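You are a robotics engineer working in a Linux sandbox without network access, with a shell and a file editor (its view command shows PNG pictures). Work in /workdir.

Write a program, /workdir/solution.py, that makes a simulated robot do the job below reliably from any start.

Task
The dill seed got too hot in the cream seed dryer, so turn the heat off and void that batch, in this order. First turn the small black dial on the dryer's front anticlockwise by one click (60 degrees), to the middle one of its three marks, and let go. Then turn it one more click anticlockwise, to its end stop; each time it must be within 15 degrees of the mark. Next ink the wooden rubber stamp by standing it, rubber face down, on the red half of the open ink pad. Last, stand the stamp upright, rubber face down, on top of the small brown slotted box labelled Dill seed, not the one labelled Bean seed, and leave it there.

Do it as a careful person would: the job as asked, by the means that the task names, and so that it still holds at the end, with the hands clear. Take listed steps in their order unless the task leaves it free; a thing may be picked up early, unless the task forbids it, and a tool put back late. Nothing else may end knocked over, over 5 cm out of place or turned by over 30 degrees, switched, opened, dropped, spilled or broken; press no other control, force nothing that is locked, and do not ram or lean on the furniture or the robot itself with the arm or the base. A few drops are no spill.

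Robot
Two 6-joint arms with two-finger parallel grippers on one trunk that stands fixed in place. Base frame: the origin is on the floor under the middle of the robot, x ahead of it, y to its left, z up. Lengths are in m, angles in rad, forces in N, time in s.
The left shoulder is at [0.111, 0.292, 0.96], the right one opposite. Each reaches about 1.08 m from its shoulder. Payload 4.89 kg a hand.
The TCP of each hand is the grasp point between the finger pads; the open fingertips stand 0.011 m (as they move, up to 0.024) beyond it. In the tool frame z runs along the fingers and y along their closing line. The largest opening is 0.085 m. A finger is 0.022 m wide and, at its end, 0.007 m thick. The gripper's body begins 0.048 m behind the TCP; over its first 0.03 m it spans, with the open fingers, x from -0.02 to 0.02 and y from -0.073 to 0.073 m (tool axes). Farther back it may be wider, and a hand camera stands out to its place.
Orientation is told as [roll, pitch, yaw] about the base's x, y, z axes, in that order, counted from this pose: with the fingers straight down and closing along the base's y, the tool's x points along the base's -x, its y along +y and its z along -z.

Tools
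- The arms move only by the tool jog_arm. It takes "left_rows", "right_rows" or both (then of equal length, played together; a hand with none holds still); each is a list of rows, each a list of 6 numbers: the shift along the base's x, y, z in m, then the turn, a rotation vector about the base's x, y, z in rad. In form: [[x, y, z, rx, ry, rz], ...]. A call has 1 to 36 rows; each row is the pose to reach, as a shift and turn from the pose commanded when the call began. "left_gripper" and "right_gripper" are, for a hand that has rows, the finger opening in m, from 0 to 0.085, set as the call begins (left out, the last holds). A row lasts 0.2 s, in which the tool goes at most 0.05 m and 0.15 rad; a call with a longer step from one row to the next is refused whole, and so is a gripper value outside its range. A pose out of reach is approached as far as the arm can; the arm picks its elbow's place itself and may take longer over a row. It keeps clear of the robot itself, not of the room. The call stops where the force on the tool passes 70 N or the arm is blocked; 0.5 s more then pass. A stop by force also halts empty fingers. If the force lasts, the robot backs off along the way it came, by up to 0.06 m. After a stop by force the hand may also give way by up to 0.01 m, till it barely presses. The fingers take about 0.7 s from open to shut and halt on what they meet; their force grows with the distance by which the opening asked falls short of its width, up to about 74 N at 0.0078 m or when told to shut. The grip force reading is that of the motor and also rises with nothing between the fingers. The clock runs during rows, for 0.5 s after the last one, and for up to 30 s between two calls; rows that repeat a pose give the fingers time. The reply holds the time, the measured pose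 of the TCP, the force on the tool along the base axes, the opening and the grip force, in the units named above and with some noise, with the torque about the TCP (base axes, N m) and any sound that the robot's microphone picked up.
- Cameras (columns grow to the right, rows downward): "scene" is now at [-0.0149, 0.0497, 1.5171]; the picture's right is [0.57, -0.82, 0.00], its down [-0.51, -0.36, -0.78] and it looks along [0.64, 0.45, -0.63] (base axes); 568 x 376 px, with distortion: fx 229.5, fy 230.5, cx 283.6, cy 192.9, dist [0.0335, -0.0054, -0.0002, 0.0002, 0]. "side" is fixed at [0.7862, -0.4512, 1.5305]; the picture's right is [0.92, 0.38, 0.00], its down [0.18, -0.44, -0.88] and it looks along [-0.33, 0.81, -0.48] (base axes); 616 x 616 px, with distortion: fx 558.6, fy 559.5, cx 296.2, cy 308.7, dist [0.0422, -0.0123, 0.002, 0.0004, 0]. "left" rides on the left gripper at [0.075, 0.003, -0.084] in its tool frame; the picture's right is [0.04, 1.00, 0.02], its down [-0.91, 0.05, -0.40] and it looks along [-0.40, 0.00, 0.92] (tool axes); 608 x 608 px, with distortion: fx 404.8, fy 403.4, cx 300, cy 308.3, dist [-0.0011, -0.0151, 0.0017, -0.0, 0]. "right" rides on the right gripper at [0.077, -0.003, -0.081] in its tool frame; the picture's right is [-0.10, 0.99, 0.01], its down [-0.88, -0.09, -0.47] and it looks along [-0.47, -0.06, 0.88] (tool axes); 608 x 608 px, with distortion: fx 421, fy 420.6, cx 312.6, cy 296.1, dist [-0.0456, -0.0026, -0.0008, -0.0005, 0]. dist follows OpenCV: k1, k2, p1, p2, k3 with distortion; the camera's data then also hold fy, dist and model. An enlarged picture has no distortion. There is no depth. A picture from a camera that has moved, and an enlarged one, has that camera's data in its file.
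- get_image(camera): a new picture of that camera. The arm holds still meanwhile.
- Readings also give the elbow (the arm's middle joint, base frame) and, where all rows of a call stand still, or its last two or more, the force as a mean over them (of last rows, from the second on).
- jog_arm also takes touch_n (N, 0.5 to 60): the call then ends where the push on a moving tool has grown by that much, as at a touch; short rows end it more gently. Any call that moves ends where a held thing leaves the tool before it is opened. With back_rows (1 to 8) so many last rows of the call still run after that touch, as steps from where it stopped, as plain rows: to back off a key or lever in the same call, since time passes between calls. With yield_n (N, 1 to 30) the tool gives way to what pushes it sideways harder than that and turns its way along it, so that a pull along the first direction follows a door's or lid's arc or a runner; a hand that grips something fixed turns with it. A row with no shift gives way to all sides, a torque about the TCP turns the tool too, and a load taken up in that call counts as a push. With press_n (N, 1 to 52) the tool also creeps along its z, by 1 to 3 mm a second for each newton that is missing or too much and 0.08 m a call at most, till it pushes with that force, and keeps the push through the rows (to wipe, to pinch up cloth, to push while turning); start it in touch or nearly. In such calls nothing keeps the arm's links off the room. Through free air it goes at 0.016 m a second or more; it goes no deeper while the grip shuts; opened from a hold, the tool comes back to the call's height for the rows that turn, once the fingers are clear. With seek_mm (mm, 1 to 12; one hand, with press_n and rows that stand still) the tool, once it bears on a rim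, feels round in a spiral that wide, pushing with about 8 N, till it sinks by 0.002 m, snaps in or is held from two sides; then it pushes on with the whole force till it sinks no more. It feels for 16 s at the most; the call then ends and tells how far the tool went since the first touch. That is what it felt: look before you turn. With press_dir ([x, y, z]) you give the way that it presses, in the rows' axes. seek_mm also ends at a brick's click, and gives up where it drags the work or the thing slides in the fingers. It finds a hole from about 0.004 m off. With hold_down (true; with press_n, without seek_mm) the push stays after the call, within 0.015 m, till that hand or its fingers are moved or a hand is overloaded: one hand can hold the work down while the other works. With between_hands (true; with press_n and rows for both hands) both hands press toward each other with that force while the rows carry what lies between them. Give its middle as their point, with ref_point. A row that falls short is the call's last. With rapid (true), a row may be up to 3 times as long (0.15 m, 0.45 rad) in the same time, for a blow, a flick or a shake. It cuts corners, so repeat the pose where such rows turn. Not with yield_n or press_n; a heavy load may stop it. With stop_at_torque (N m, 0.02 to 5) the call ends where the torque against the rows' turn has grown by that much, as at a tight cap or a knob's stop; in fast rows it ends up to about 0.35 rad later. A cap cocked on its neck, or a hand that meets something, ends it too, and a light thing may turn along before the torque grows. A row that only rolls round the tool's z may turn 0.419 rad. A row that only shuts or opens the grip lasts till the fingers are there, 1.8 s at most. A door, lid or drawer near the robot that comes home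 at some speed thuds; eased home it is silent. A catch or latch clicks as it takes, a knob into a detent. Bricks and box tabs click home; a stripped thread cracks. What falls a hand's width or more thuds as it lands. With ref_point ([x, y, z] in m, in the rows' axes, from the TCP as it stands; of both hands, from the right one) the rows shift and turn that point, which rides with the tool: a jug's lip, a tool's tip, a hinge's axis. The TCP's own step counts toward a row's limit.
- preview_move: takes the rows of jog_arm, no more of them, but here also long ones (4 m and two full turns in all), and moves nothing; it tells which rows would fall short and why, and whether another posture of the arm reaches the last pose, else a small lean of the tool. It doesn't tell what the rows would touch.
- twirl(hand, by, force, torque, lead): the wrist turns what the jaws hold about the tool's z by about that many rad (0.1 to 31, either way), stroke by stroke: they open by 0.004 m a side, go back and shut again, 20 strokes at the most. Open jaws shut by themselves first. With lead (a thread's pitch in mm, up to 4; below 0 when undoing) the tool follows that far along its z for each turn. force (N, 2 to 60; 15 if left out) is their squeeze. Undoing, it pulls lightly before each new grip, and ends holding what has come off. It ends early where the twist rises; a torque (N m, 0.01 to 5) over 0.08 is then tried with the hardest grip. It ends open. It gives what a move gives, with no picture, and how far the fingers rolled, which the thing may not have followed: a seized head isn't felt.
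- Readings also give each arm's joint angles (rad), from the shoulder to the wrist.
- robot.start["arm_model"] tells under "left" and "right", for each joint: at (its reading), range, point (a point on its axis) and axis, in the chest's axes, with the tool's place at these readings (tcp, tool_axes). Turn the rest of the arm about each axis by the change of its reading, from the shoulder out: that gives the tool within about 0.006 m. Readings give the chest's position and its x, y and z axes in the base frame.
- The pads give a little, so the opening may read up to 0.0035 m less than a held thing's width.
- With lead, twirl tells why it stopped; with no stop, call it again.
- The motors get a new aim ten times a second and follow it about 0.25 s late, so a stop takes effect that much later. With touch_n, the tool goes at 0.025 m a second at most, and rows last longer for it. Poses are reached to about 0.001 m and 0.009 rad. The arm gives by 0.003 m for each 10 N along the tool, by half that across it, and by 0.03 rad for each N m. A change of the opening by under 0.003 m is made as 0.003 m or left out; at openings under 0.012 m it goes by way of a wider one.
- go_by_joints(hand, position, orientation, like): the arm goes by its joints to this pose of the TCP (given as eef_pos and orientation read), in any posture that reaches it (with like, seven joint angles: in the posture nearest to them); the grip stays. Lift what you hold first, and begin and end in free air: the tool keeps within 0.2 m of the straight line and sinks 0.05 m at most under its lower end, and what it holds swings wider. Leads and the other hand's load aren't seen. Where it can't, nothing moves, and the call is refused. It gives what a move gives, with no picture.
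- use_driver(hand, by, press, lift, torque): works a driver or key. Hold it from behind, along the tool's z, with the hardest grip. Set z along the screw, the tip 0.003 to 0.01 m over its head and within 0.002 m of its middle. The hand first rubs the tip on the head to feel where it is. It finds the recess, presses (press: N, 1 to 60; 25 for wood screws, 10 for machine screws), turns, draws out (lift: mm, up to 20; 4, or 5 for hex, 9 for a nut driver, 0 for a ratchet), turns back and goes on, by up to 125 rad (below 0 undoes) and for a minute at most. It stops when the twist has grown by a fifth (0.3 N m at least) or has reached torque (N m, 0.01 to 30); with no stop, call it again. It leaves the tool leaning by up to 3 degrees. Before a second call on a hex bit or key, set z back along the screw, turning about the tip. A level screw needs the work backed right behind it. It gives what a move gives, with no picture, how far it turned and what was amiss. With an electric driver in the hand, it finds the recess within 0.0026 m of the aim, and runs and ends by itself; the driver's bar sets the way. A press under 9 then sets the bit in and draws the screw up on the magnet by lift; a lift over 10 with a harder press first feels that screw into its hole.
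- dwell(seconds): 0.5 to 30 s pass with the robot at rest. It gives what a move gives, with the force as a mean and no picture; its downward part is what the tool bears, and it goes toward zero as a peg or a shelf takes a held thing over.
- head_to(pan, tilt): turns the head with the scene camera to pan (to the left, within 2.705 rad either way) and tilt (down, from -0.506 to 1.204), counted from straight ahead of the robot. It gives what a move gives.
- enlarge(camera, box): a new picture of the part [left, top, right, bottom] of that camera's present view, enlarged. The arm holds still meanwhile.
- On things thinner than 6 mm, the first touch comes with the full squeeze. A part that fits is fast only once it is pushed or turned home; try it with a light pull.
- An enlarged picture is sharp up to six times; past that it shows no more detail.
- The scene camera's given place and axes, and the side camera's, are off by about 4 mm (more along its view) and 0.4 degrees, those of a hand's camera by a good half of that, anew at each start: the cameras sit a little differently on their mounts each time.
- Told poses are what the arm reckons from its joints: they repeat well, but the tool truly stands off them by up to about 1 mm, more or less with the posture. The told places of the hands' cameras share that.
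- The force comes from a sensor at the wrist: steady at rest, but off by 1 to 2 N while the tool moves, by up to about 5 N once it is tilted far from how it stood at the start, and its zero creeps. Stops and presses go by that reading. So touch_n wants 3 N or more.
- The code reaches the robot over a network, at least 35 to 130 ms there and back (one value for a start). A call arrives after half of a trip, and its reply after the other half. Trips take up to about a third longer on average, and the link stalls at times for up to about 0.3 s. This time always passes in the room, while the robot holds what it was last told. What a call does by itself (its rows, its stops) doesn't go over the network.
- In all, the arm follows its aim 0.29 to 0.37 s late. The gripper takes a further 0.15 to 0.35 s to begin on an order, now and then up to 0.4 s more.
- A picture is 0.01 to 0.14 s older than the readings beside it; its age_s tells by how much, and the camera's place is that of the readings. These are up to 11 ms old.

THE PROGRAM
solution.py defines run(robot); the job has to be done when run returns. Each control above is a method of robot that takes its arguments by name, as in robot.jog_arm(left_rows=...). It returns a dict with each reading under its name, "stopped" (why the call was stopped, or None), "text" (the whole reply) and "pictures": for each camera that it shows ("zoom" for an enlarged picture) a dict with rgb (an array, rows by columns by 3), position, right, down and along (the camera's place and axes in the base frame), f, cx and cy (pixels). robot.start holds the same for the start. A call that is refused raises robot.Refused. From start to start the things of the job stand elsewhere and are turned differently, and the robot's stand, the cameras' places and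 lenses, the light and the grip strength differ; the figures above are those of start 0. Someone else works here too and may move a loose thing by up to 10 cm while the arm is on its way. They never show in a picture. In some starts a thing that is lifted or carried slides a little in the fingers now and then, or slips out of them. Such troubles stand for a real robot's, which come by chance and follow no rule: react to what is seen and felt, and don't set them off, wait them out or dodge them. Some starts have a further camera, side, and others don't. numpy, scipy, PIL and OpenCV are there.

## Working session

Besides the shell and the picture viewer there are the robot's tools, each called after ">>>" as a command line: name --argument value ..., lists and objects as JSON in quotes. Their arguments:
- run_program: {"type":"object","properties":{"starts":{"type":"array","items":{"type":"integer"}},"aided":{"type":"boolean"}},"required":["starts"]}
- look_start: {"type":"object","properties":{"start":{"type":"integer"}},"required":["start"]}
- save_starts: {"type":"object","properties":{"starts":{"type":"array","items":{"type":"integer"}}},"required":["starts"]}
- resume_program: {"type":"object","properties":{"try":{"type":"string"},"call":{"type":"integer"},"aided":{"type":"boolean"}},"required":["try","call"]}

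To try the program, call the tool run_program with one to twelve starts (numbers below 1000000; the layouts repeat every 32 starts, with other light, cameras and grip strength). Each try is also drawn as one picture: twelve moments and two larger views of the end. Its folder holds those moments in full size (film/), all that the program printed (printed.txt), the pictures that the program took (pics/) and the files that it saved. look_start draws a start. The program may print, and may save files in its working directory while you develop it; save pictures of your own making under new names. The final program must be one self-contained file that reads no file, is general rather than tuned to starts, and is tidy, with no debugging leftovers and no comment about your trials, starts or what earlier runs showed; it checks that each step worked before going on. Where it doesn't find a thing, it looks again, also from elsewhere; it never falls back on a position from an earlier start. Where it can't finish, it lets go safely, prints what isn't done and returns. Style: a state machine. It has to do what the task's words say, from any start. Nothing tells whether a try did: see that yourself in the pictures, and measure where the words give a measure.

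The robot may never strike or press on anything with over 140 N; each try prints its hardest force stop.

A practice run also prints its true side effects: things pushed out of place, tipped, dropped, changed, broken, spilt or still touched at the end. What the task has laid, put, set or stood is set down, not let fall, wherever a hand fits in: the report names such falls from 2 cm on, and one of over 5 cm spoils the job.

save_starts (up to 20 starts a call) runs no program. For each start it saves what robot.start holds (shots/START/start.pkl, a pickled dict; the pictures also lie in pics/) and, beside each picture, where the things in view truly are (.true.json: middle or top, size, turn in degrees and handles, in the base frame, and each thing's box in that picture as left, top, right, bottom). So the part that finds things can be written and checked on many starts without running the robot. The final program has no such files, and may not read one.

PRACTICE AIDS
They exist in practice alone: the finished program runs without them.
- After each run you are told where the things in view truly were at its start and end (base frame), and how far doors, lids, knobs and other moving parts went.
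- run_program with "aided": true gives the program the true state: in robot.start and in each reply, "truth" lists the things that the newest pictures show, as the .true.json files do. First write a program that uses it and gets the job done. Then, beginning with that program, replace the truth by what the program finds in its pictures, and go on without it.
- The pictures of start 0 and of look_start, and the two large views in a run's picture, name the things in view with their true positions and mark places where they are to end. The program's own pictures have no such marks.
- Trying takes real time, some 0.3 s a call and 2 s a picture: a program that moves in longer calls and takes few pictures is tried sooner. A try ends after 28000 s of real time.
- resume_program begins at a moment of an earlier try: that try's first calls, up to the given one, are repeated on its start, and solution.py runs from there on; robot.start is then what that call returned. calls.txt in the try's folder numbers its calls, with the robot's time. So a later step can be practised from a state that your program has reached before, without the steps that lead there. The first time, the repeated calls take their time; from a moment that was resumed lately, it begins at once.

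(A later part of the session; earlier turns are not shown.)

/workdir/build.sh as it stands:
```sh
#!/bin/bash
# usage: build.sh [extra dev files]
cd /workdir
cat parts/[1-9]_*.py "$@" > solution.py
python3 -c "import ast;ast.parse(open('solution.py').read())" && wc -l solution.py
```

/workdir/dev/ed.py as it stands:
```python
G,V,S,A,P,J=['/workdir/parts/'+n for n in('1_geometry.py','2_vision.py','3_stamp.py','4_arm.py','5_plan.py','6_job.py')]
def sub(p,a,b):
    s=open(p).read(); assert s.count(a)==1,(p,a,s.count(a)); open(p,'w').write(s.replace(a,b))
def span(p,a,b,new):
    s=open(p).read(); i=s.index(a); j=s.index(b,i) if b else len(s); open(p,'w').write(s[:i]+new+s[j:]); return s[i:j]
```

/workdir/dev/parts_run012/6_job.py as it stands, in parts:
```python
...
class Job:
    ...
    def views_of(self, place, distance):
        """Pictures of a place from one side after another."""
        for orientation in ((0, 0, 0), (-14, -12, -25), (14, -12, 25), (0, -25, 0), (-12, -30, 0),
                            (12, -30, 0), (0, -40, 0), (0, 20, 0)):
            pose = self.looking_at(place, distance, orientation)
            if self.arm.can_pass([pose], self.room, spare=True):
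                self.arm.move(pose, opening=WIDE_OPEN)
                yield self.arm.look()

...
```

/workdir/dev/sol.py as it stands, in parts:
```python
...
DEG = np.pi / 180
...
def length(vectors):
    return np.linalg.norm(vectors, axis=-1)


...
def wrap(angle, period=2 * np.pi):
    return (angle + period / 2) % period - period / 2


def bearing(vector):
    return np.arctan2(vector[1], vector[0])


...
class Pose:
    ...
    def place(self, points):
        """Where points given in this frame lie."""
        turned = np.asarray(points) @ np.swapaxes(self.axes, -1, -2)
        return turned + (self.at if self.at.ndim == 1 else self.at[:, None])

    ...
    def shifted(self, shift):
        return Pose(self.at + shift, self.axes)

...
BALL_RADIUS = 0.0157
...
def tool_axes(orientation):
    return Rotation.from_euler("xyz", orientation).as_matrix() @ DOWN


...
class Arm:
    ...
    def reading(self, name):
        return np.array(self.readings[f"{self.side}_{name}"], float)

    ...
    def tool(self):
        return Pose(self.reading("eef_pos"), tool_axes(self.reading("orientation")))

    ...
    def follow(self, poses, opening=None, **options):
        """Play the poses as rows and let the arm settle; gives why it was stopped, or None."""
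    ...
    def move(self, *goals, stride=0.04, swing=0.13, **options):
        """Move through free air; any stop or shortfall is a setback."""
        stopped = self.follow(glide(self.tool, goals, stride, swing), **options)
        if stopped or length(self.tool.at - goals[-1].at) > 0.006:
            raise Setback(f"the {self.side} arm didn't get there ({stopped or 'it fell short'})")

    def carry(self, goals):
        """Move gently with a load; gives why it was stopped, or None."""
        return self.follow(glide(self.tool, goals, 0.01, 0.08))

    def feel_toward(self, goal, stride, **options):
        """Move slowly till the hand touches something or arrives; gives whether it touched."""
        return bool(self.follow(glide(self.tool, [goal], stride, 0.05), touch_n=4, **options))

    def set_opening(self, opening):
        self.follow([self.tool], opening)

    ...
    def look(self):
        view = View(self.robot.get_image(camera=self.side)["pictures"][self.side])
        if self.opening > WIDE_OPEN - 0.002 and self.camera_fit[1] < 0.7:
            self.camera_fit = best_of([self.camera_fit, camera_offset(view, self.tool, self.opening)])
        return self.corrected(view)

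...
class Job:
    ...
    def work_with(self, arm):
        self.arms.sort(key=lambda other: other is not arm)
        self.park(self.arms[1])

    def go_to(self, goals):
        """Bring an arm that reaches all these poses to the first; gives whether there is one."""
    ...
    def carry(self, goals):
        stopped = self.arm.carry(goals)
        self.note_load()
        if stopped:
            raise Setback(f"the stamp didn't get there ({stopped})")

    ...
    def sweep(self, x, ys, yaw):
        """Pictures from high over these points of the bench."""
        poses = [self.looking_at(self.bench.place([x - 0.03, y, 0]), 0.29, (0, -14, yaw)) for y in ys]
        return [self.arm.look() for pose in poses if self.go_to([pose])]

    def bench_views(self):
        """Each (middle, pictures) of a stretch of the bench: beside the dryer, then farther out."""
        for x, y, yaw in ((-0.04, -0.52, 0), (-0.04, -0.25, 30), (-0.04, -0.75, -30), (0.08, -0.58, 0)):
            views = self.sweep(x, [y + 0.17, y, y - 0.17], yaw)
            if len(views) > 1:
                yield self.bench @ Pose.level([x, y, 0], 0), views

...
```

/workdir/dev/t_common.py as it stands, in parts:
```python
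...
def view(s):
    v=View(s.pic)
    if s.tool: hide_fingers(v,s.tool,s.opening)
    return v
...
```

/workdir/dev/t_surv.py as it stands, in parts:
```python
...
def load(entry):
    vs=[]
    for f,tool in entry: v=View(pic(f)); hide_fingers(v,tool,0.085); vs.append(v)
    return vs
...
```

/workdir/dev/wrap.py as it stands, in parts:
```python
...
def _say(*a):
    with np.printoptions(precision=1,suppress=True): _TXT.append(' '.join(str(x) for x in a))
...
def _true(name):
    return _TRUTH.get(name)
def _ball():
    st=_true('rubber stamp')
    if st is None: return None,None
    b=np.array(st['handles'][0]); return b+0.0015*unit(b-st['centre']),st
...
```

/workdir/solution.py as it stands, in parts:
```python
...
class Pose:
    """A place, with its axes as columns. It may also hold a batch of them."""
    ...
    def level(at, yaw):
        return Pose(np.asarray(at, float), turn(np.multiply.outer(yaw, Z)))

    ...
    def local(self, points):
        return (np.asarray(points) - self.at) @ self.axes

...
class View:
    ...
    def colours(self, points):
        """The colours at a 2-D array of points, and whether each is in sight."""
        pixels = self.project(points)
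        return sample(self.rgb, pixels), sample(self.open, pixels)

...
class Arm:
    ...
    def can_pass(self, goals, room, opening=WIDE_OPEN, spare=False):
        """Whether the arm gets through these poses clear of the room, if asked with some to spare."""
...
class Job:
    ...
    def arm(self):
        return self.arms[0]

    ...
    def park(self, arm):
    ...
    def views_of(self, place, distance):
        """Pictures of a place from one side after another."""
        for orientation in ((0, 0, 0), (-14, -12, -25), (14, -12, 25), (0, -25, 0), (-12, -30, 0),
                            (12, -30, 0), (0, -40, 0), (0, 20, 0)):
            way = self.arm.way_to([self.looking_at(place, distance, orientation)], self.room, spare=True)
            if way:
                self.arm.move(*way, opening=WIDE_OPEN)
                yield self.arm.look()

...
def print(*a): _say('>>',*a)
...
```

```bash
cd /workdir/dev && python3 - <<'E'
from ed import *
sub(J,'''        """Pictures of a place from one side after another."""
''','''        """Pictures of a place from one side after another. A cramped arm first moves clear."""
        if not self.arm.can_pass([self.arm.tool], self.room, self.arm.opening, spare=True):
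            self.park(self.arm)
''')
E
cd .. && ./build.sh && awk 'length>105{print FILENAME": "FNR": "length": "$0}' parts/*.py; python3 -m pyflakes solution.py 2>&1 | head; python3 - <<'E'
import ast,re,collections
s=open('/workdir/solution.py').read(); t=ast.parse(s)
names=set()
for n in ast.walk(t):
    if isinstance(n,(ast.FunctionDef,ast.ClassDef)): names.add(n.name)
    if isinstance(n,ast.Name) and isinstance(n.ctx,ast.Store): names.add(n.id)
    if isinstance(n,ast.Attribute) and isinstance(n.ctx,ast.Store): names.add(n.attr)
    if isinstance(n,ast.arg): names.add(n.arg)
c=collections.Counter(re.findall(r'\w+',s))
print([n for n in names if c[n]<2 and n.upper() not in c])
E
```

```text
1596 solution.py
parts/2_vision.py: 314: 106:         seen = [colours[in_sight > 0.5] for colours, in_sight in (view.colours(points) for view in views)]
python3.13: No module named pyflakes
['__matmul__']
```

```bash
cd /workdir/dev && python3 - <<'E'
from ed import *
sub(J,'self.room, self.arm.opening, spare=True):','self.room, spare=True):')
sub(V,'''        seen = [colours[in_sight > 0.5] for colours, in_sight in (view.colours(points) for view in views)]
        red, _, blue = np.vstack(seen + [[1, 0, 0]]).T
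        return np.median(red - blue / 2)
''','''        colours, in_sight = map(np.array, zip(*(view.colours(points) for view in views)))
        red, _, blue = colours[in_sight > 0.5].T
        return np.median(red - blue / 2) if len(red) else 1
''')
E
cd .. && ./build.sh && awk 'length>105' solution.py; cp -r parts dev/parts_run029; md5sum solution.py
```

```text
1596 solution.py
da8a257e1bba4be35fc8793724e1945f  solution.py
```

>>> run_program --starts '[172,173,174,175,176,177,178,179,180,181,182,183]'

```text
start 172: the program ran to its end; ended at 283 s after 109 calls; force stops 0; side effects: none; picture: runs/029_start172/film.png
truly, at the start (base frame, m): seed dryer heat dial middle [0.764, 0.424, 1.112], turned to 60.0 degrees (shut -60.0, open 60.0); rubber stamp middle [0.735, -0.131, 0.899], turned -70.0 degrees; ink pad top [0.711, -0.334, 0.874], turned 37.0 degrees; seed drying box middle [0.739, -0.026, 0.875], turned 12.0 degrees
truly, at the end (base frame, m): seed dryer heat dial middle [0.764, 0.424, 1.112], turned to -60.0 degrees (shut -60.0, open 60.0); rubber stamp middle [0.74, -0.026, 0.929], turned -169.0 degrees; ink pad top [0.711, -0.334, 0.874], turned 37.0 degrees; seed drying box middle [0.739, -0.026, 0.875], turned 12.0 degrees
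truly, parts that move: seed dryer heat dial turns from -60 (shut) to 60 (open) degrees: 60 at the start, -60 to 60 on the way, -60 at the end; seed dryer start key slides from 0 (shut) to 3 (open) mm: -0 at the start, -0 to -0 on the way, -0 at the end; seed dryer door turns from 0 (shut) to 100 (open) degrees: 0 at the start, 0 to 0 on the way, 0 at the end; disc polisher start key slides from 0 (shut) to 3 (open) mm: -0 at the start, -0 to -0 on the way, -0 at the end; disc polisher lid turns from 0 (shut) to 95 (open) degrees: -0 at the start, -0 to -0 on the way, -0 at the end; tape eraser erase key slides from 0 (shut) to 3 (open) mm: -0 at the start, -0 to -0 on the way, -0 at the end; badge press arm turns from 0 (shut) to 32 (open) degrees: -0 at the start, -0 to -0 on the way, -0 at the end
Done: turn the dial to its middle mark.
Done: turn the dial to its end stop.
Done: ink the stamp on the pad.
Done: stand the stamp on the Dill seed box.
The job is done.

start 173: the program ran to its end; ended at 279 s after 103 calls; force stops 0; side effects: none; picture: runs/029_start173/film.png
truly, at the start (base frame, m): seed dryer heat dial middle [0.763, 0.398, 1.116], turned to 60.0 degrees (shut -60.0, open 60.0); rubber stamp middle [0.701, -0.176, 0.903], turned -165.0 degrees; ink pad top [0.738, -0.28, 0.878], turned 110.0 degrees; seed drying box middle [0.716, -0.067, 0.879], turned -165.0 degrees
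truly, at the end (base frame, m): seed dryer heat dial middle [0.763, 0.398, 1.116], turned to -60.0 degrees (shut -60.0, open 60.0); rubber stamp middle [0.716, -0.066, 0.933], turned -165.0 degrees; ink pad top [0.738, -0.28, 0.878], turned 110.0 degrees; seed drying box middle [0.716, -0.067, 0.879], turned -165.0 degrees
truly, parts that move: seed dryer heat dial turns from -60 (shut) to 60 (open) degrees: 60 at the start, -60 to 60 on the way, -60 at the end; seed dryer start key slides from 0 (shut) to 3 (open) mm: -0 at the start, -0 to -0 on the way, -0 at the end; seed dryer door turns from 0 (shut) to 100 (open) degrees: 0 at the start, 0 to 0 on the way, 0 at the end; disc polisher start key slides from 0 (shut) to 3 (open) mm: -0 at the start, -0 to -0 on the way, -0 at the end; disc polisher lid turns from 0 (shut) to 95 (open) degrees: -0 at the start, -0 to -0 on the way, -0 at the end; tape eraser erase key slides from 0 (shut) to 3 (open) mm: -0 at the start, -0 to -0 on the way, -0 at the end; badge press arm turns from 0 (shut) to 32 (open) degrees: -0 at the start, -0 to -0 on the way, -0 at the end
Done: turn the dial to its middle mark.
Done: turn the dial to its end stop.
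Done: ink the stamp on the pad.
Done: stand the stamp on the Dill seed box.
The job is done.

start 174: the program ran to its end; ended at 268 s after 105 calls; force stops 0; side effects: none; picture: runs/029_start174/film.png
truly, at the start (base frame, m): seed dryer heat dial middle [0.711, 0.339, 1.117], turned to 60.0 degrees (shut -60.0, open 60.0); rubber stamp middle [0.563, -0.221, 0.904], turned -103.0 degrees; ink pad top [0.729, -0.362, 0.879], turned 86.0 degrees; seed drying box middle [0.685, -0.182, 0.88], turned -178.0 degrees
truly, at the end (base frame, m): seed dryer heat dial middle [0.711, 0.339, 1.117], turned to -59.6 degrees (shut -60.0, open 60.0); rubber stamp middle [0.685, -0.183, 0.934], turned -179.0 degrees; ink pad top [0.729, -0.362, 0.879], turned 86.0 degrees; seed drying box middle [0.685, -0.182, 0.88], turned -178.0 degrees
truly, parts that move: seed dryer heat dial turns from -60 (shut) to 60 (open) degrees: 60 at the start, -59.6 to 60 on the way, -59.6 at the end; seed dryer start key slides from 0 (shut) to 3 (open) mm: -0 at the start, -0 to -0 on the way, -0 at the end; seed dryer door turns from 0 (shut) to 100 (open) degrees: 0 at the start, 0 to 0 on the way, 0 at the end; disc polisher start key slides from 0 (shut) to 3 (open) mm: -0 at the start, -0 to -0 on the way, -0 at the end; disc polisher lid turns from 0 (shut) to 95 (open) degrees: -0 at the start, -0 to -0 on the way, -0 at the end; tape eraser erase key slides from 0 (shut) to 3 (open) mm: -0 at the start, -0 to -0 on the way, -0 at the end; badge press arm turns from 0 (shut) to 32 (open) degrees: -0 at the start, -0 to -0 on the way, -0 at the end
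Done: turn the dial to its middle mark.
Done: turn the dial to its end stop.
Done: ink the stamp on the pad.
Done: stand the stamp on the Dill seed box.
The job is done.

start 175: the program ran to its end; ended at 289 s after 108 calls; force stops 0; side effects: none; picture: runs/029_start175/film.png
truly, at the start (base frame, m): seed dryer heat dial middle [0.837, 0.319, 1.108], turned to 60.0 degrees (shut -60.0, open 60.0); rubber stamp middle [0.676, -0.247, 0.895], turned 100.0 degrees; ink pad top [0.683, -0.401, 0.87], turned 58.0 degrees; seed drying box middle [0.714, -0.118, 0.871], turned -107.0 degrees
truly, at the end (base frame, m): seed dryer heat dial middle [0.837, 0.319, 1.108], turned to -60.0 degrees (shut -60.0, open 60.0); rubber stamp middle [0.713, -0.117, 0.925], turned 74.0 degrees; ink pad top [0.683, -0.401, 0.87], turned 58.0 degrees; seed drying box middle [0.714, -0.118, 0.871], turned -107.0 degrees
truly, parts that move: seed dryer heat dial turns from -60 (shut) to 60 (open) degrees: 60 at the start, -60 to 60 on the way, -60 at the end; seed dryer start key slides from 0 (shut) to 3 (open) mm: -0 at the start, -0 to -0 on the way, -0 at the end; seed dryer door turns from 0 (shut) to 100 (open) degrees: 0 at the start, 0 to 0 on the way, 0 at the end; disc polisher start key slides from 0 (shut) to 3 (open) mm: -0 at the start, -0 to -0 on the way, -0 at the end; disc polisher lid turns from 0 (shut) to 95 (open) degrees: -0 at the start, -0 to -0 on the way, -0 at the end; tape eraser erase key slides from 0 (shut) to 3 (open) mm: -0 at the start, -0 to -0 on the way, -0 at the end; badge press arm turns from 0 (shut) to 32 (open) degrees: -0 at the start, -0 to -0 on the way, -0 at the end
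Done: turn the dial to its middle mark.
Done: turn the dial to its end stop.
Done: ink the stamp on the pad.
Done: stand the stamp on the Dill seed box.
The job is done.

start 176: the program ran to its end; ended at 291 s after 113 calls; force stops 0; side effects: none; picture: runs/029_start176/film.png
truly, at the start (base frame, m): seed dryer heat dial middle [0.252, 0.777, 1.108], turned to 60.0 degrees (shut -60.0, open 60.0); rubber stamp middle [0.631, 0.35, 0.895], turned 35.0 degrees; ink pad top [0.677, 0.177, 0.87], turned 41.0 degrees; seed drying box middle [0.546, 0.41, 0.871], turned -73.0 degrees; seed dryer start key middle [0.395, 0.63, 1.108], slid to -0.0 (shut 0.0, open 0.003); seed dryer door middle [0.336, 0.708, 0.968], turned to 0.0 degrees (shut 0.0, open 100.0); seed drying box middle [0.416, 0.486, 0.871], turned -47.0 degrees
truly, at the end (base frame, m): seed dryer heat dial middle [0.252, 0.777, 1.108], turned to -60.0 degrees (shut -60.0, open 60.0); rubber stamp middle [0.547, 0.409, 0.925], turned 106.0 degrees; ink pad top [0.677, 0.177, 0.87], turned 41.0 degrees; seed drying box middle [0.546, 0.41, 0.871], turned -73.0 degrees; seed dryer start key middle [0.395, 0.63, 1.108], slid to -0.0 (shut 0.0, open 0.003); seed dryer door middle [0.336, 0.708, 0.968], turned to 0.0 degrees (shut 0.0, open 100.0); seed dryer middle [0.434, 0.802, 0.998], turned -47.0 degrees; seed drying box middle [0.416, 0.486, 0.871], turned -47.0 degrees
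truly, parts that move: seed dryer heat dial turns from -60 (shut) to 60 (open) degrees: 60 at the start, -60 to 60 on the way, -60 at the end; seed dryer start key slides from 0 (shut) to 3 (open) mm: -0 at the start, -0 to -0 on the way, -0 at the end; seed dryer door turns from 0 (shut) to 100 (open) degrees: 0 at the start, 0 to 0 on the way, 0 at the end; disc polisher start key slides from 0 (shut) to 3 (open) mm: -0 at the start, -0 to -0 on the way, -0 at the end; disc polisher lid turns from 0 (shut) to 95 (open) degrees: -0 at the start, -0 to -0 on the way, -0 at the end; tape eraser erase key slides from 0 (shut) to 3 (open) mm: -0 at the start, -0 to -0 on the way, -0 at the end; badge press arm turns from 0 (shut) to 32 (open) degrees: -0 at the start, -0 to -0 on the way, -0 at the end
Setback in MEASURE_DIAL: neither arm reaches the dial
Done: turn the dial to its middle mark.
Done: turn the dial to its end stop.
Done: ink the stamp on the pad.
Done: stand the stamp on the Dill seed box.
The job is done.

start 177: the program ran to its end; ended at 285 s after 105 calls; force stops 0; side effects: none; picture: runs/029_start177/film.png
truly, at the start (base frame, m): seed dryer heat dial middle [0.388, 0.773, 1.105], turned to 60.0 degrees (shut -60.0, open 60.0); rubber stamp middle [0.662, 0.263, 0.892], turned 115.0 degrees; ink pad top [0.8, 0.178, 0.867], turned -60.0 degrees; seed drying box middle [0.608, 0.392, 0.868], turned -137.0 degrees; seed dryer start key middle [0.523, 0.619, 1.105], slid to -0.0 (shut 0.0, open 0.003)
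truly, at the end (base frame, m): seed dryer heat dial middle [0.388, 0.773, 1.105], turned to -59.7 degrees (shut -60.0, open 60.0); rubber stamp middle [0.607, 0.393, 0.922], turned 44.0 degrees; ink pad top [0.8, 0.178, 0.867], turned -60.0 degrees; seed drying box middle [0.608, 0.392, 0.868], turned -137.0 degrees; seed dryer start key middle [0.523, 0.619, 1.105], slid to -0.0 (shut 0.0, open 0.003); flashlight middle [0.433, 0.635, 0.958], turned 39.0 degrees; seed dryer door middle [0.468, 0.7, 0.966], turned to 0.0 degrees (shut 0.0, open 100.0); seed dryer middle [0.571, 0.788, 0.996], turned -51.0 degrees
truly, parts that move: seed dryer heat dial turns from -60 (shut) to 60 (open) degrees: 60 at the start, -59.7 to 60 on the way, -59.7 at the end; seed dryer start key slides from 0 (shut) to 3 (open) mm: -0 at the start, -0 to -0 on the way, -0 at the end; seed dryer door turns from 0 (shut) to 100 (open) degrees: 0 at the start, 0 to 0 on the way, 0 at the end; disc polisher start key slides from 0 (shut) to 3 (open) mm: -0 at the start, -0 to -0 on the way, -0 at the end; disc polisher lid turns from 0 (shut) to 95 (open) degrees: -0 at the start, -0 to -0 on the way, -0 at the end; tape eraser erase key slides from 0 (shut) to 3 (open) mm: -0 at the start, -0 to -0 on the way, -0 at the end; badge press arm turns from 0 (shut) to 32 (open) degrees: -0 at the start, -0 to -0 on the way, -0 at the end
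Done: turn the dial to its middle mark.
Done: turn the dial to its end stop.
Done: ink the stamp on the pad.
Done: stand the stamp on the Dill seed box.
The job is done.

start 178: the program ran to its end; ended at 290 s after 111 calls; force stops 0; side effects: none; picture: runs/029_start178/film.png
truly, at the start (base frame, m): seed dryer heat dial middle [0.777, 0.43, 1.122], turned to 60.0 degrees (shut -60.0, open 60.0); rubber stamp middle [0.782, -0.144, 0.909], turned -107.0 degrees; ink pad top [0.733, -0.319, 0.884], turned 24.0 degrees; seed drying box middle [0.746, -0.034, 0.885], turned 25.0 degrees
truly, at the end (base frame, m): seed dryer heat dial middle [0.777, 0.43, 1.122], turned to -60.0 degrees (shut -60.0, open 60.0); rubber stamp middle [0.747, -0.036, 0.939], turned -155.0 degrees; ink pad top [0.733, -0.319, 0.884], turned 24.0 degrees; seed drying box middle [0.746, -0.034, 0.885], turned 25.0 degrees
truly, parts that move: seed dryer heat dial turns from -60 (shut) to 60 (open) degrees: 60 at the start, -60 to 60 on the way, -60 at the end; seed dryer start key slides from 0 (shut) to 3 (open) mm: -0 at the start, -0 to -0 on the way, -0 at the end; seed dryer door turns from 0 (shut) to 100 (open) degrees: 0 at the start, 0 to 0 on the way, 0 at the end; disc polisher start key slides from 0 (shut) to 3 (open) mm: -0 at the start, -0 to -0 on the way, -0 at the end; disc polisher lid turns from 0 (shut) to 95 (open) degrees: -0 at the start, -0 to -0 on the way, -0 at the end; tape eraser erase key slides from 0 (shut) to 3 (open) mm: -0 at the start, -0 to -0 on the way, -0 at the end; badge press arm turns from 0 (shut) to 32 (open) degrees: -0 at the start, -0 to -0 on the way, -0 at the end
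Done: turn the dial to its middle mark.
Done: turn the dial to its end stop.
Done: ink the stamp on the pad.
Done: stand the stamp on the Dill seed box.
The job is done.

start 179: the program ran to its end; ended at 391 s after 127 calls; force stops 0; side effects: none; picture: runs/029_start179/film.png
truly, at the start (base frame, m): seed dryer heat dial middle [0.274, 0.84, 1.106], turned to 60.0 degrees (shut -60.0, open 60.0); rubber stamp middle [0.677, 0.442, 0.893], turned 156.0 degrees; ink pad top [0.699, 0.201, 0.868], turned -34.0 degrees; seed drying box middle [0.578, 0.509, 0.869], turned 148.0 degrees; seed dryer start key middle [0.422, 0.698, 1.106], slid to -0.0 (shut 0.0, open 0.003)
truly, at the end (base frame, m): seed dryer heat dial middle [0.274, 0.84, 1.106], turned to -59.6 degrees (shut -60.0, open 60.0); rubber stamp middle [0.577, 0.507, 0.923], turned 146.0 degrees; ink pad top [0.699, 0.201, 0.868], turned -34.0 degrees; seed drying box middle [0.579, 0.509, 0.869], turned 148.0 degrees; seed dryer start key middle [0.422, 0.698, 1.106], slid to -0.0 (shut 0.0, open 0.003); seed dryer door middle [0.36, 0.774, 0.966], turned to 0.0 degrees (shut 0.0, open 100.0); seed drying box middle [0.448, 0.555, 0.869], turned -45.0 degrees; seed dryer middle [0.455, 0.871, 0.996], turned -45.0 degrees
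truly, parts that move: seed dryer heat dial turns from -60 (shut) to 60 (open) degrees: 60 at the start, -59.6 to 60 on the way, -59.6 at the end; seed dryer start key slides from 0 (shut) to 3 (open) mm: -0 at the start, -0 to -0 on the way, -0 at the end; seed dryer door turns from 0 (shut) to 100 (open) degrees: 0 at the start, 0 to 0 on the way, 0 at the end; disc polisher start key slides from 0 (shut) to 3 (open) mm: -0 at the start, -0 to -0 on the way, -0 at the end; disc polisher lid turns from 0 (shut) to 95 (open) degrees: -0 at the start, -0 to -0 on the way, -0 at the end; tape eraser erase key slides from 0 (shut) to 3 (open) mm: -0 at the start, -0 to -0 on the way, -0 at the end; badge press arm turns from 0 (shut) to 32 (open) degrees: -0 at the start, -0 to -0 on the way, -0 at the end
Done: turn the dial to its middle mark.
Done: turn the dial to its end stop.
Done: ink the stamp on the pad.
Done: stand the stamp on the Dill seed box.
The job is done.

start 180: the program ran to its end; ended at 2186 s after 475 calls; force stops 0; side effects: stamp tipped; stamp on the floor; picture: runs/029_start180/film.png
truly, at the start (base frame, m): seed dryer heat dial middle [0.654, 0.491, 1.119], turned to 60.0 degrees (shut -60.0, open 60.0); rubber stamp middle [0.613, -0.091, 0.906], turned -71.0 degrees; ink pad top [0.695, -0.257, 0.881], turned 53.0 degrees; seed drying box middle [0.709, 0.027, 0.882], turned 36.0 degrees; seed dryer start key middle [0.684, 0.289, 1.119], slid to -0.0 (shut 0.0, open 0.003)
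truly, at the end (base frame, m): seed dryer heat dial middle [0.654, 0.491, 1.119], turned to -59.8 degrees (shut -60.0, open 60.0); rubber stamp middle [0.613, -0.174, 0.029], turned -56.0 degrees; ink pad top [0.695, -0.257, 0.881], turned 53.0 degrees; seed drying box middle [0.709, 0.027, 0.882], turned 36.0 degrees; seed dryer start key middle [0.684, 0.289, 1.119], slid to -0.0 (shut 0.0, open 0.003)
truly, parts that move: seed dryer heat dial turns from -60 (shut) to 60 (open) degrees: 60 at the start, -59.8 to 60 on the way, -59.8 at the end; seed dryer start key slides from 0 (shut) to 3 (open) mm: -0 at the start, -0 to -0 on the way, -0 at the end; seed dryer door turns from 0 (shut) to 100 (open) degrees: 0 at the start, 0 to 0 on the way, 0 at the end; disc polisher start key slides from 0 (shut) to 3 (open) mm: -0 at the start, -0 to -0 on the way, -0 at the end; disc polisher lid turns from 0 (shut) to 95 (open) degrees: -0 at the start, -0 to -0 on the way, -0 at the end; tape eraser erase key slides from 0 (shut) to 3 (open) mm: -0 at the start, -0 to -0 on the way, -0 at the end; badge press arm turns from 0 (shut) to 32 (open) degrees: -0 at the start, -0 to -0 on the way, -0 at the end
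Done: turn the dial to its middle mark.
Done: turn the dial to its end stop.
Setback in CARRY_STAMP: the stamp has slipped out of the fingers
Setback in CHECK_STAMP: the stamp is not where it was last seen
Setback in SURVEY_BENCH: the stamp, the ink pad and the boxes are not all to be seen
Setback in SURVEY_BENCH: the stamp, the ink pad and the boxes are not all to be seen
Setback in SURVEY_BENCH: the stamp, the ink pad and the boxes are not all to be seen
Setback in SURVEY_BENCH: the stamp, the ink pad and the boxes are not all to be seen
Setback in SURVEY_BENCH: the stamp, the ink pad and the boxes are not all to be seen
Setback in SURVEY_BENCH: the stamp, the ink pad and the boxes are not all to be seen
Setback in SURVEY_BENCH: the stamp, the ink pad and the boxes are not all to be seen
Setback in SURVEY_BENCH: the stamp, the ink pad and the boxes are not all to be seen
Setback in SURVEY_BENCH: the stamp, the ink pad and the boxes are not all to be seen
Setback in SURVEY_BENCH: the stamp, the ink pad and the boxes are not all to be seen
Setback in SURVEY_BENCH: the stamp, the ink pad and the boxes are not all to be seen
Setback in SURVEY_BENCH: the stamp, the ink pad and the boxes are not all to be seen
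Setback in SURVEY_BENCH: the stamp, the ink pad and the boxes are not all to be seen
Not done: ink the stamp on the pad; stand the stamp on the Dill seed box.

start 181: the program ran to its end; ended at 263 s after 103 calls; force stops 0; side effects: none; picture: runs/029_start181/film.png
truly, at the start (base frame, m): seed dryer heat dial middle [0.806, -0.369, 1.12], turned to 60.0 degrees (shut -60.0, open 60.0); rubber stamp middle [0.314, -0.685, 0.907], turned 121.0 degrees; ink pad top [0.273, -0.772, 0.882], turned 148.0 degrees; seed drying box middle [0.433, -0.673, 0.883], turned -83.0 degrees
truly, at the end (base frame, m): seed dryer heat dial middle [0.807, -0.369, 1.12], turned to -59.2 degrees (shut -60.0, open 60.0); rubber stamp middle [0.432, -0.673, 0.937], turned 96.0 degrees; ink pad top [0.273, -0.772, 0.882], turned 148.0 degrees; seed drying box middle [0.433, -0.673, 0.883], turned -83.0 degrees; seed dryer start key middle [0.651, -0.503, 1.12], slid to -0.0 (shut 0.0, open 0.003); seed drying box middle [0.506, -0.515, 0.883], turned -141.0 degrees
truly, parts that move: seed dryer heat dial turns from -60 (shut) to 60 (open) degrees: 60 at the start, -59.2 to 60 on the way, -59.2 at the end; seed dryer start key slides from 0 (shut) to 3 (open) mm: -0 at the start, -0 to -0 on the way, -0 at the end; seed dryer door turns from 0 (shut) to 100 (open) degrees: 0 at the start, 0 to 0 on the way, 0 at the end; disc polisher start key slides from 0 (shut) to 3 (open) mm: -0 at the start, -0 to -0 on the way, -0 at the end; disc polisher lid turns from 0 (shut) to 95 (open) degrees: -0 at the start, -0 to -0 on the way, -0 at the end; tape eraser erase key slides from 0 (shut) to 3 (open) mm: -0 at the start, -0 to -0 on the way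, -0 at the end; badge press arm turns from 0 (shut) to 32 (open) degrees: -0 at the start, -0 to -0 on the way, -0 at the end
Done: turn the dial to its middle mark.
Done: turn the dial to its end stop.
Done: ink the stamp on the pad.
Done: stand the stamp on the Dill seed box.
The job is done.

start 182: the program ran to its end; ended at 289 s after 109 calls; force stops 0; side effects: none; picture: runs/029_start182/film.png
truly, at the start (base frame, m): seed dryer heat dial middle [0.712, 0.479, 1.105], turned to 60.0 degrees (shut -60.0, open 60.0); rubber stamp middle [0.753, -0.083, 0.892], turned 12.0 degrees; ink pad top [0.761, -0.284, 0.867], turned -4.0 degrees; seed drying box middle [0.735, 0.031, 0.868], turned -47.0 degrees; seed dryer start key middle [0.736, 0.275, 1.105], slid to -0.0 (shut 0.0, open 0.003)
truly, at the end (base frame, m): seed dryer heat dial middle [0.712, 0.479, 1.105], turned to -59.9 degrees (shut -60.0, open 60.0); rubber stamp middle [0.734, 0.03, 0.922], turned -46.0 degrees; ink pad top [0.761, -0.284, 0.867], turned -4.0 degrees; seed drying box middle [0.735, 0.031, 0.868], turned -47.0 degrees
truly, parts that move: seed dryer heat dial turns from -60 (shut) to 60 (open) degrees: 60 at the start, -59.9 to 60 on the way, -59.9 at the end; seed dryer start key slides from 0 (shut) to 3 (open) mm: -0 at the start, -0 to -0 on the way, -0 at the end; seed dryer door turns from 0 (shut) to 100 (open) degrees: 0 at the start, 0 to 0 on the way, 0 at the end; disc polisher start key slides from 0 (shut) to 3 (open) mm: -0 at the start, -0 to -0 on the way, -0 at the end; disc polisher lid turns from 0 (shut) to 95 (open) degrees: -0 at the start, -0 to -0 on the way, -0 at the end; tape eraser erase key slides from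 0 (shut) to 3 (open) mm: -0 at the start, -0 to -0 on the way, -0 at the end
Done: turn the dial to its middle mark.
Done: turn the dial to its end stop.
Done: ink the stamp on the pad.
Done: stand the stamp on the Dill seed box.
The job is done.

start 183: the program ran to its end; ended at 270 s after 103 calls; force stops 0; side effects: none; picture: runs/029_start183/film.png
truly, at the start (base frame, m): seed dryer heat dial middle [0.748, 0.408, 1.115], turned to 60.0 degrees (shut -60.0, open 60.0); rubber stamp middle [0.728, -0.211, 0.902], turned -59.0 degrees; ink pad top [0.645, -0.299, 0.877], turned -114.0 degrees; seed drying box middle [0.64, -0.068, 0.878], turned 82.0 degrees
truly, at the end (base frame, m): seed dryer heat dial middle [0.748, 0.408, 1.115], turned to -60.0 degrees (shut -60.0, open 60.0); rubber stamp middle [0.639, -0.068, 0.932], turned -97.0 degrees; ink pad top [0.645, -0.299, 0.877], turned -114.0 degrees; seed drying box middle [0.64, -0.068, 0.878], turned 82.0 degrees
truly, parts that move: seed dryer heat dial turns from -60 (shut) to 60 (open) degrees: 60 at the start, -60 to 60 on the way, -60 at the end; seed dryer start key slides from 0 (shut) to 3 (open) mm: -0 at the start, -0 to -0 on the way, -0 at the end; seed dryer door turns from 0 (shut) to 100 (open) degrees: 0 at the start, 0 to 0 on the way, 0 at the end; disc polisher start key slides from 0 (shut) to 3 (open) mm: -0 at the start, -0 to -0 on the way, -0 at the end; disc polisher lid turns from 0 (shut) to 95 (open) degrees: -0 at the start, -0 to -0 on the way, -0 at the end; tape eraser erase key slides from 0 (shut) to 3 (open) mm: -0 at the start, -0 to -0 on the way, -0 at the end; badge press arm turns from 0 (shut) to 32 (open) degrees: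 -0 at the start, -0 to -0 on the way, -0 at the end
Done: turn the dial to its middle mark.
Done: turn the dial to its end stop.
Done: ink the stamp on the pad.
Done: stand the stamp on the Dill seed box.
The job is done.
```

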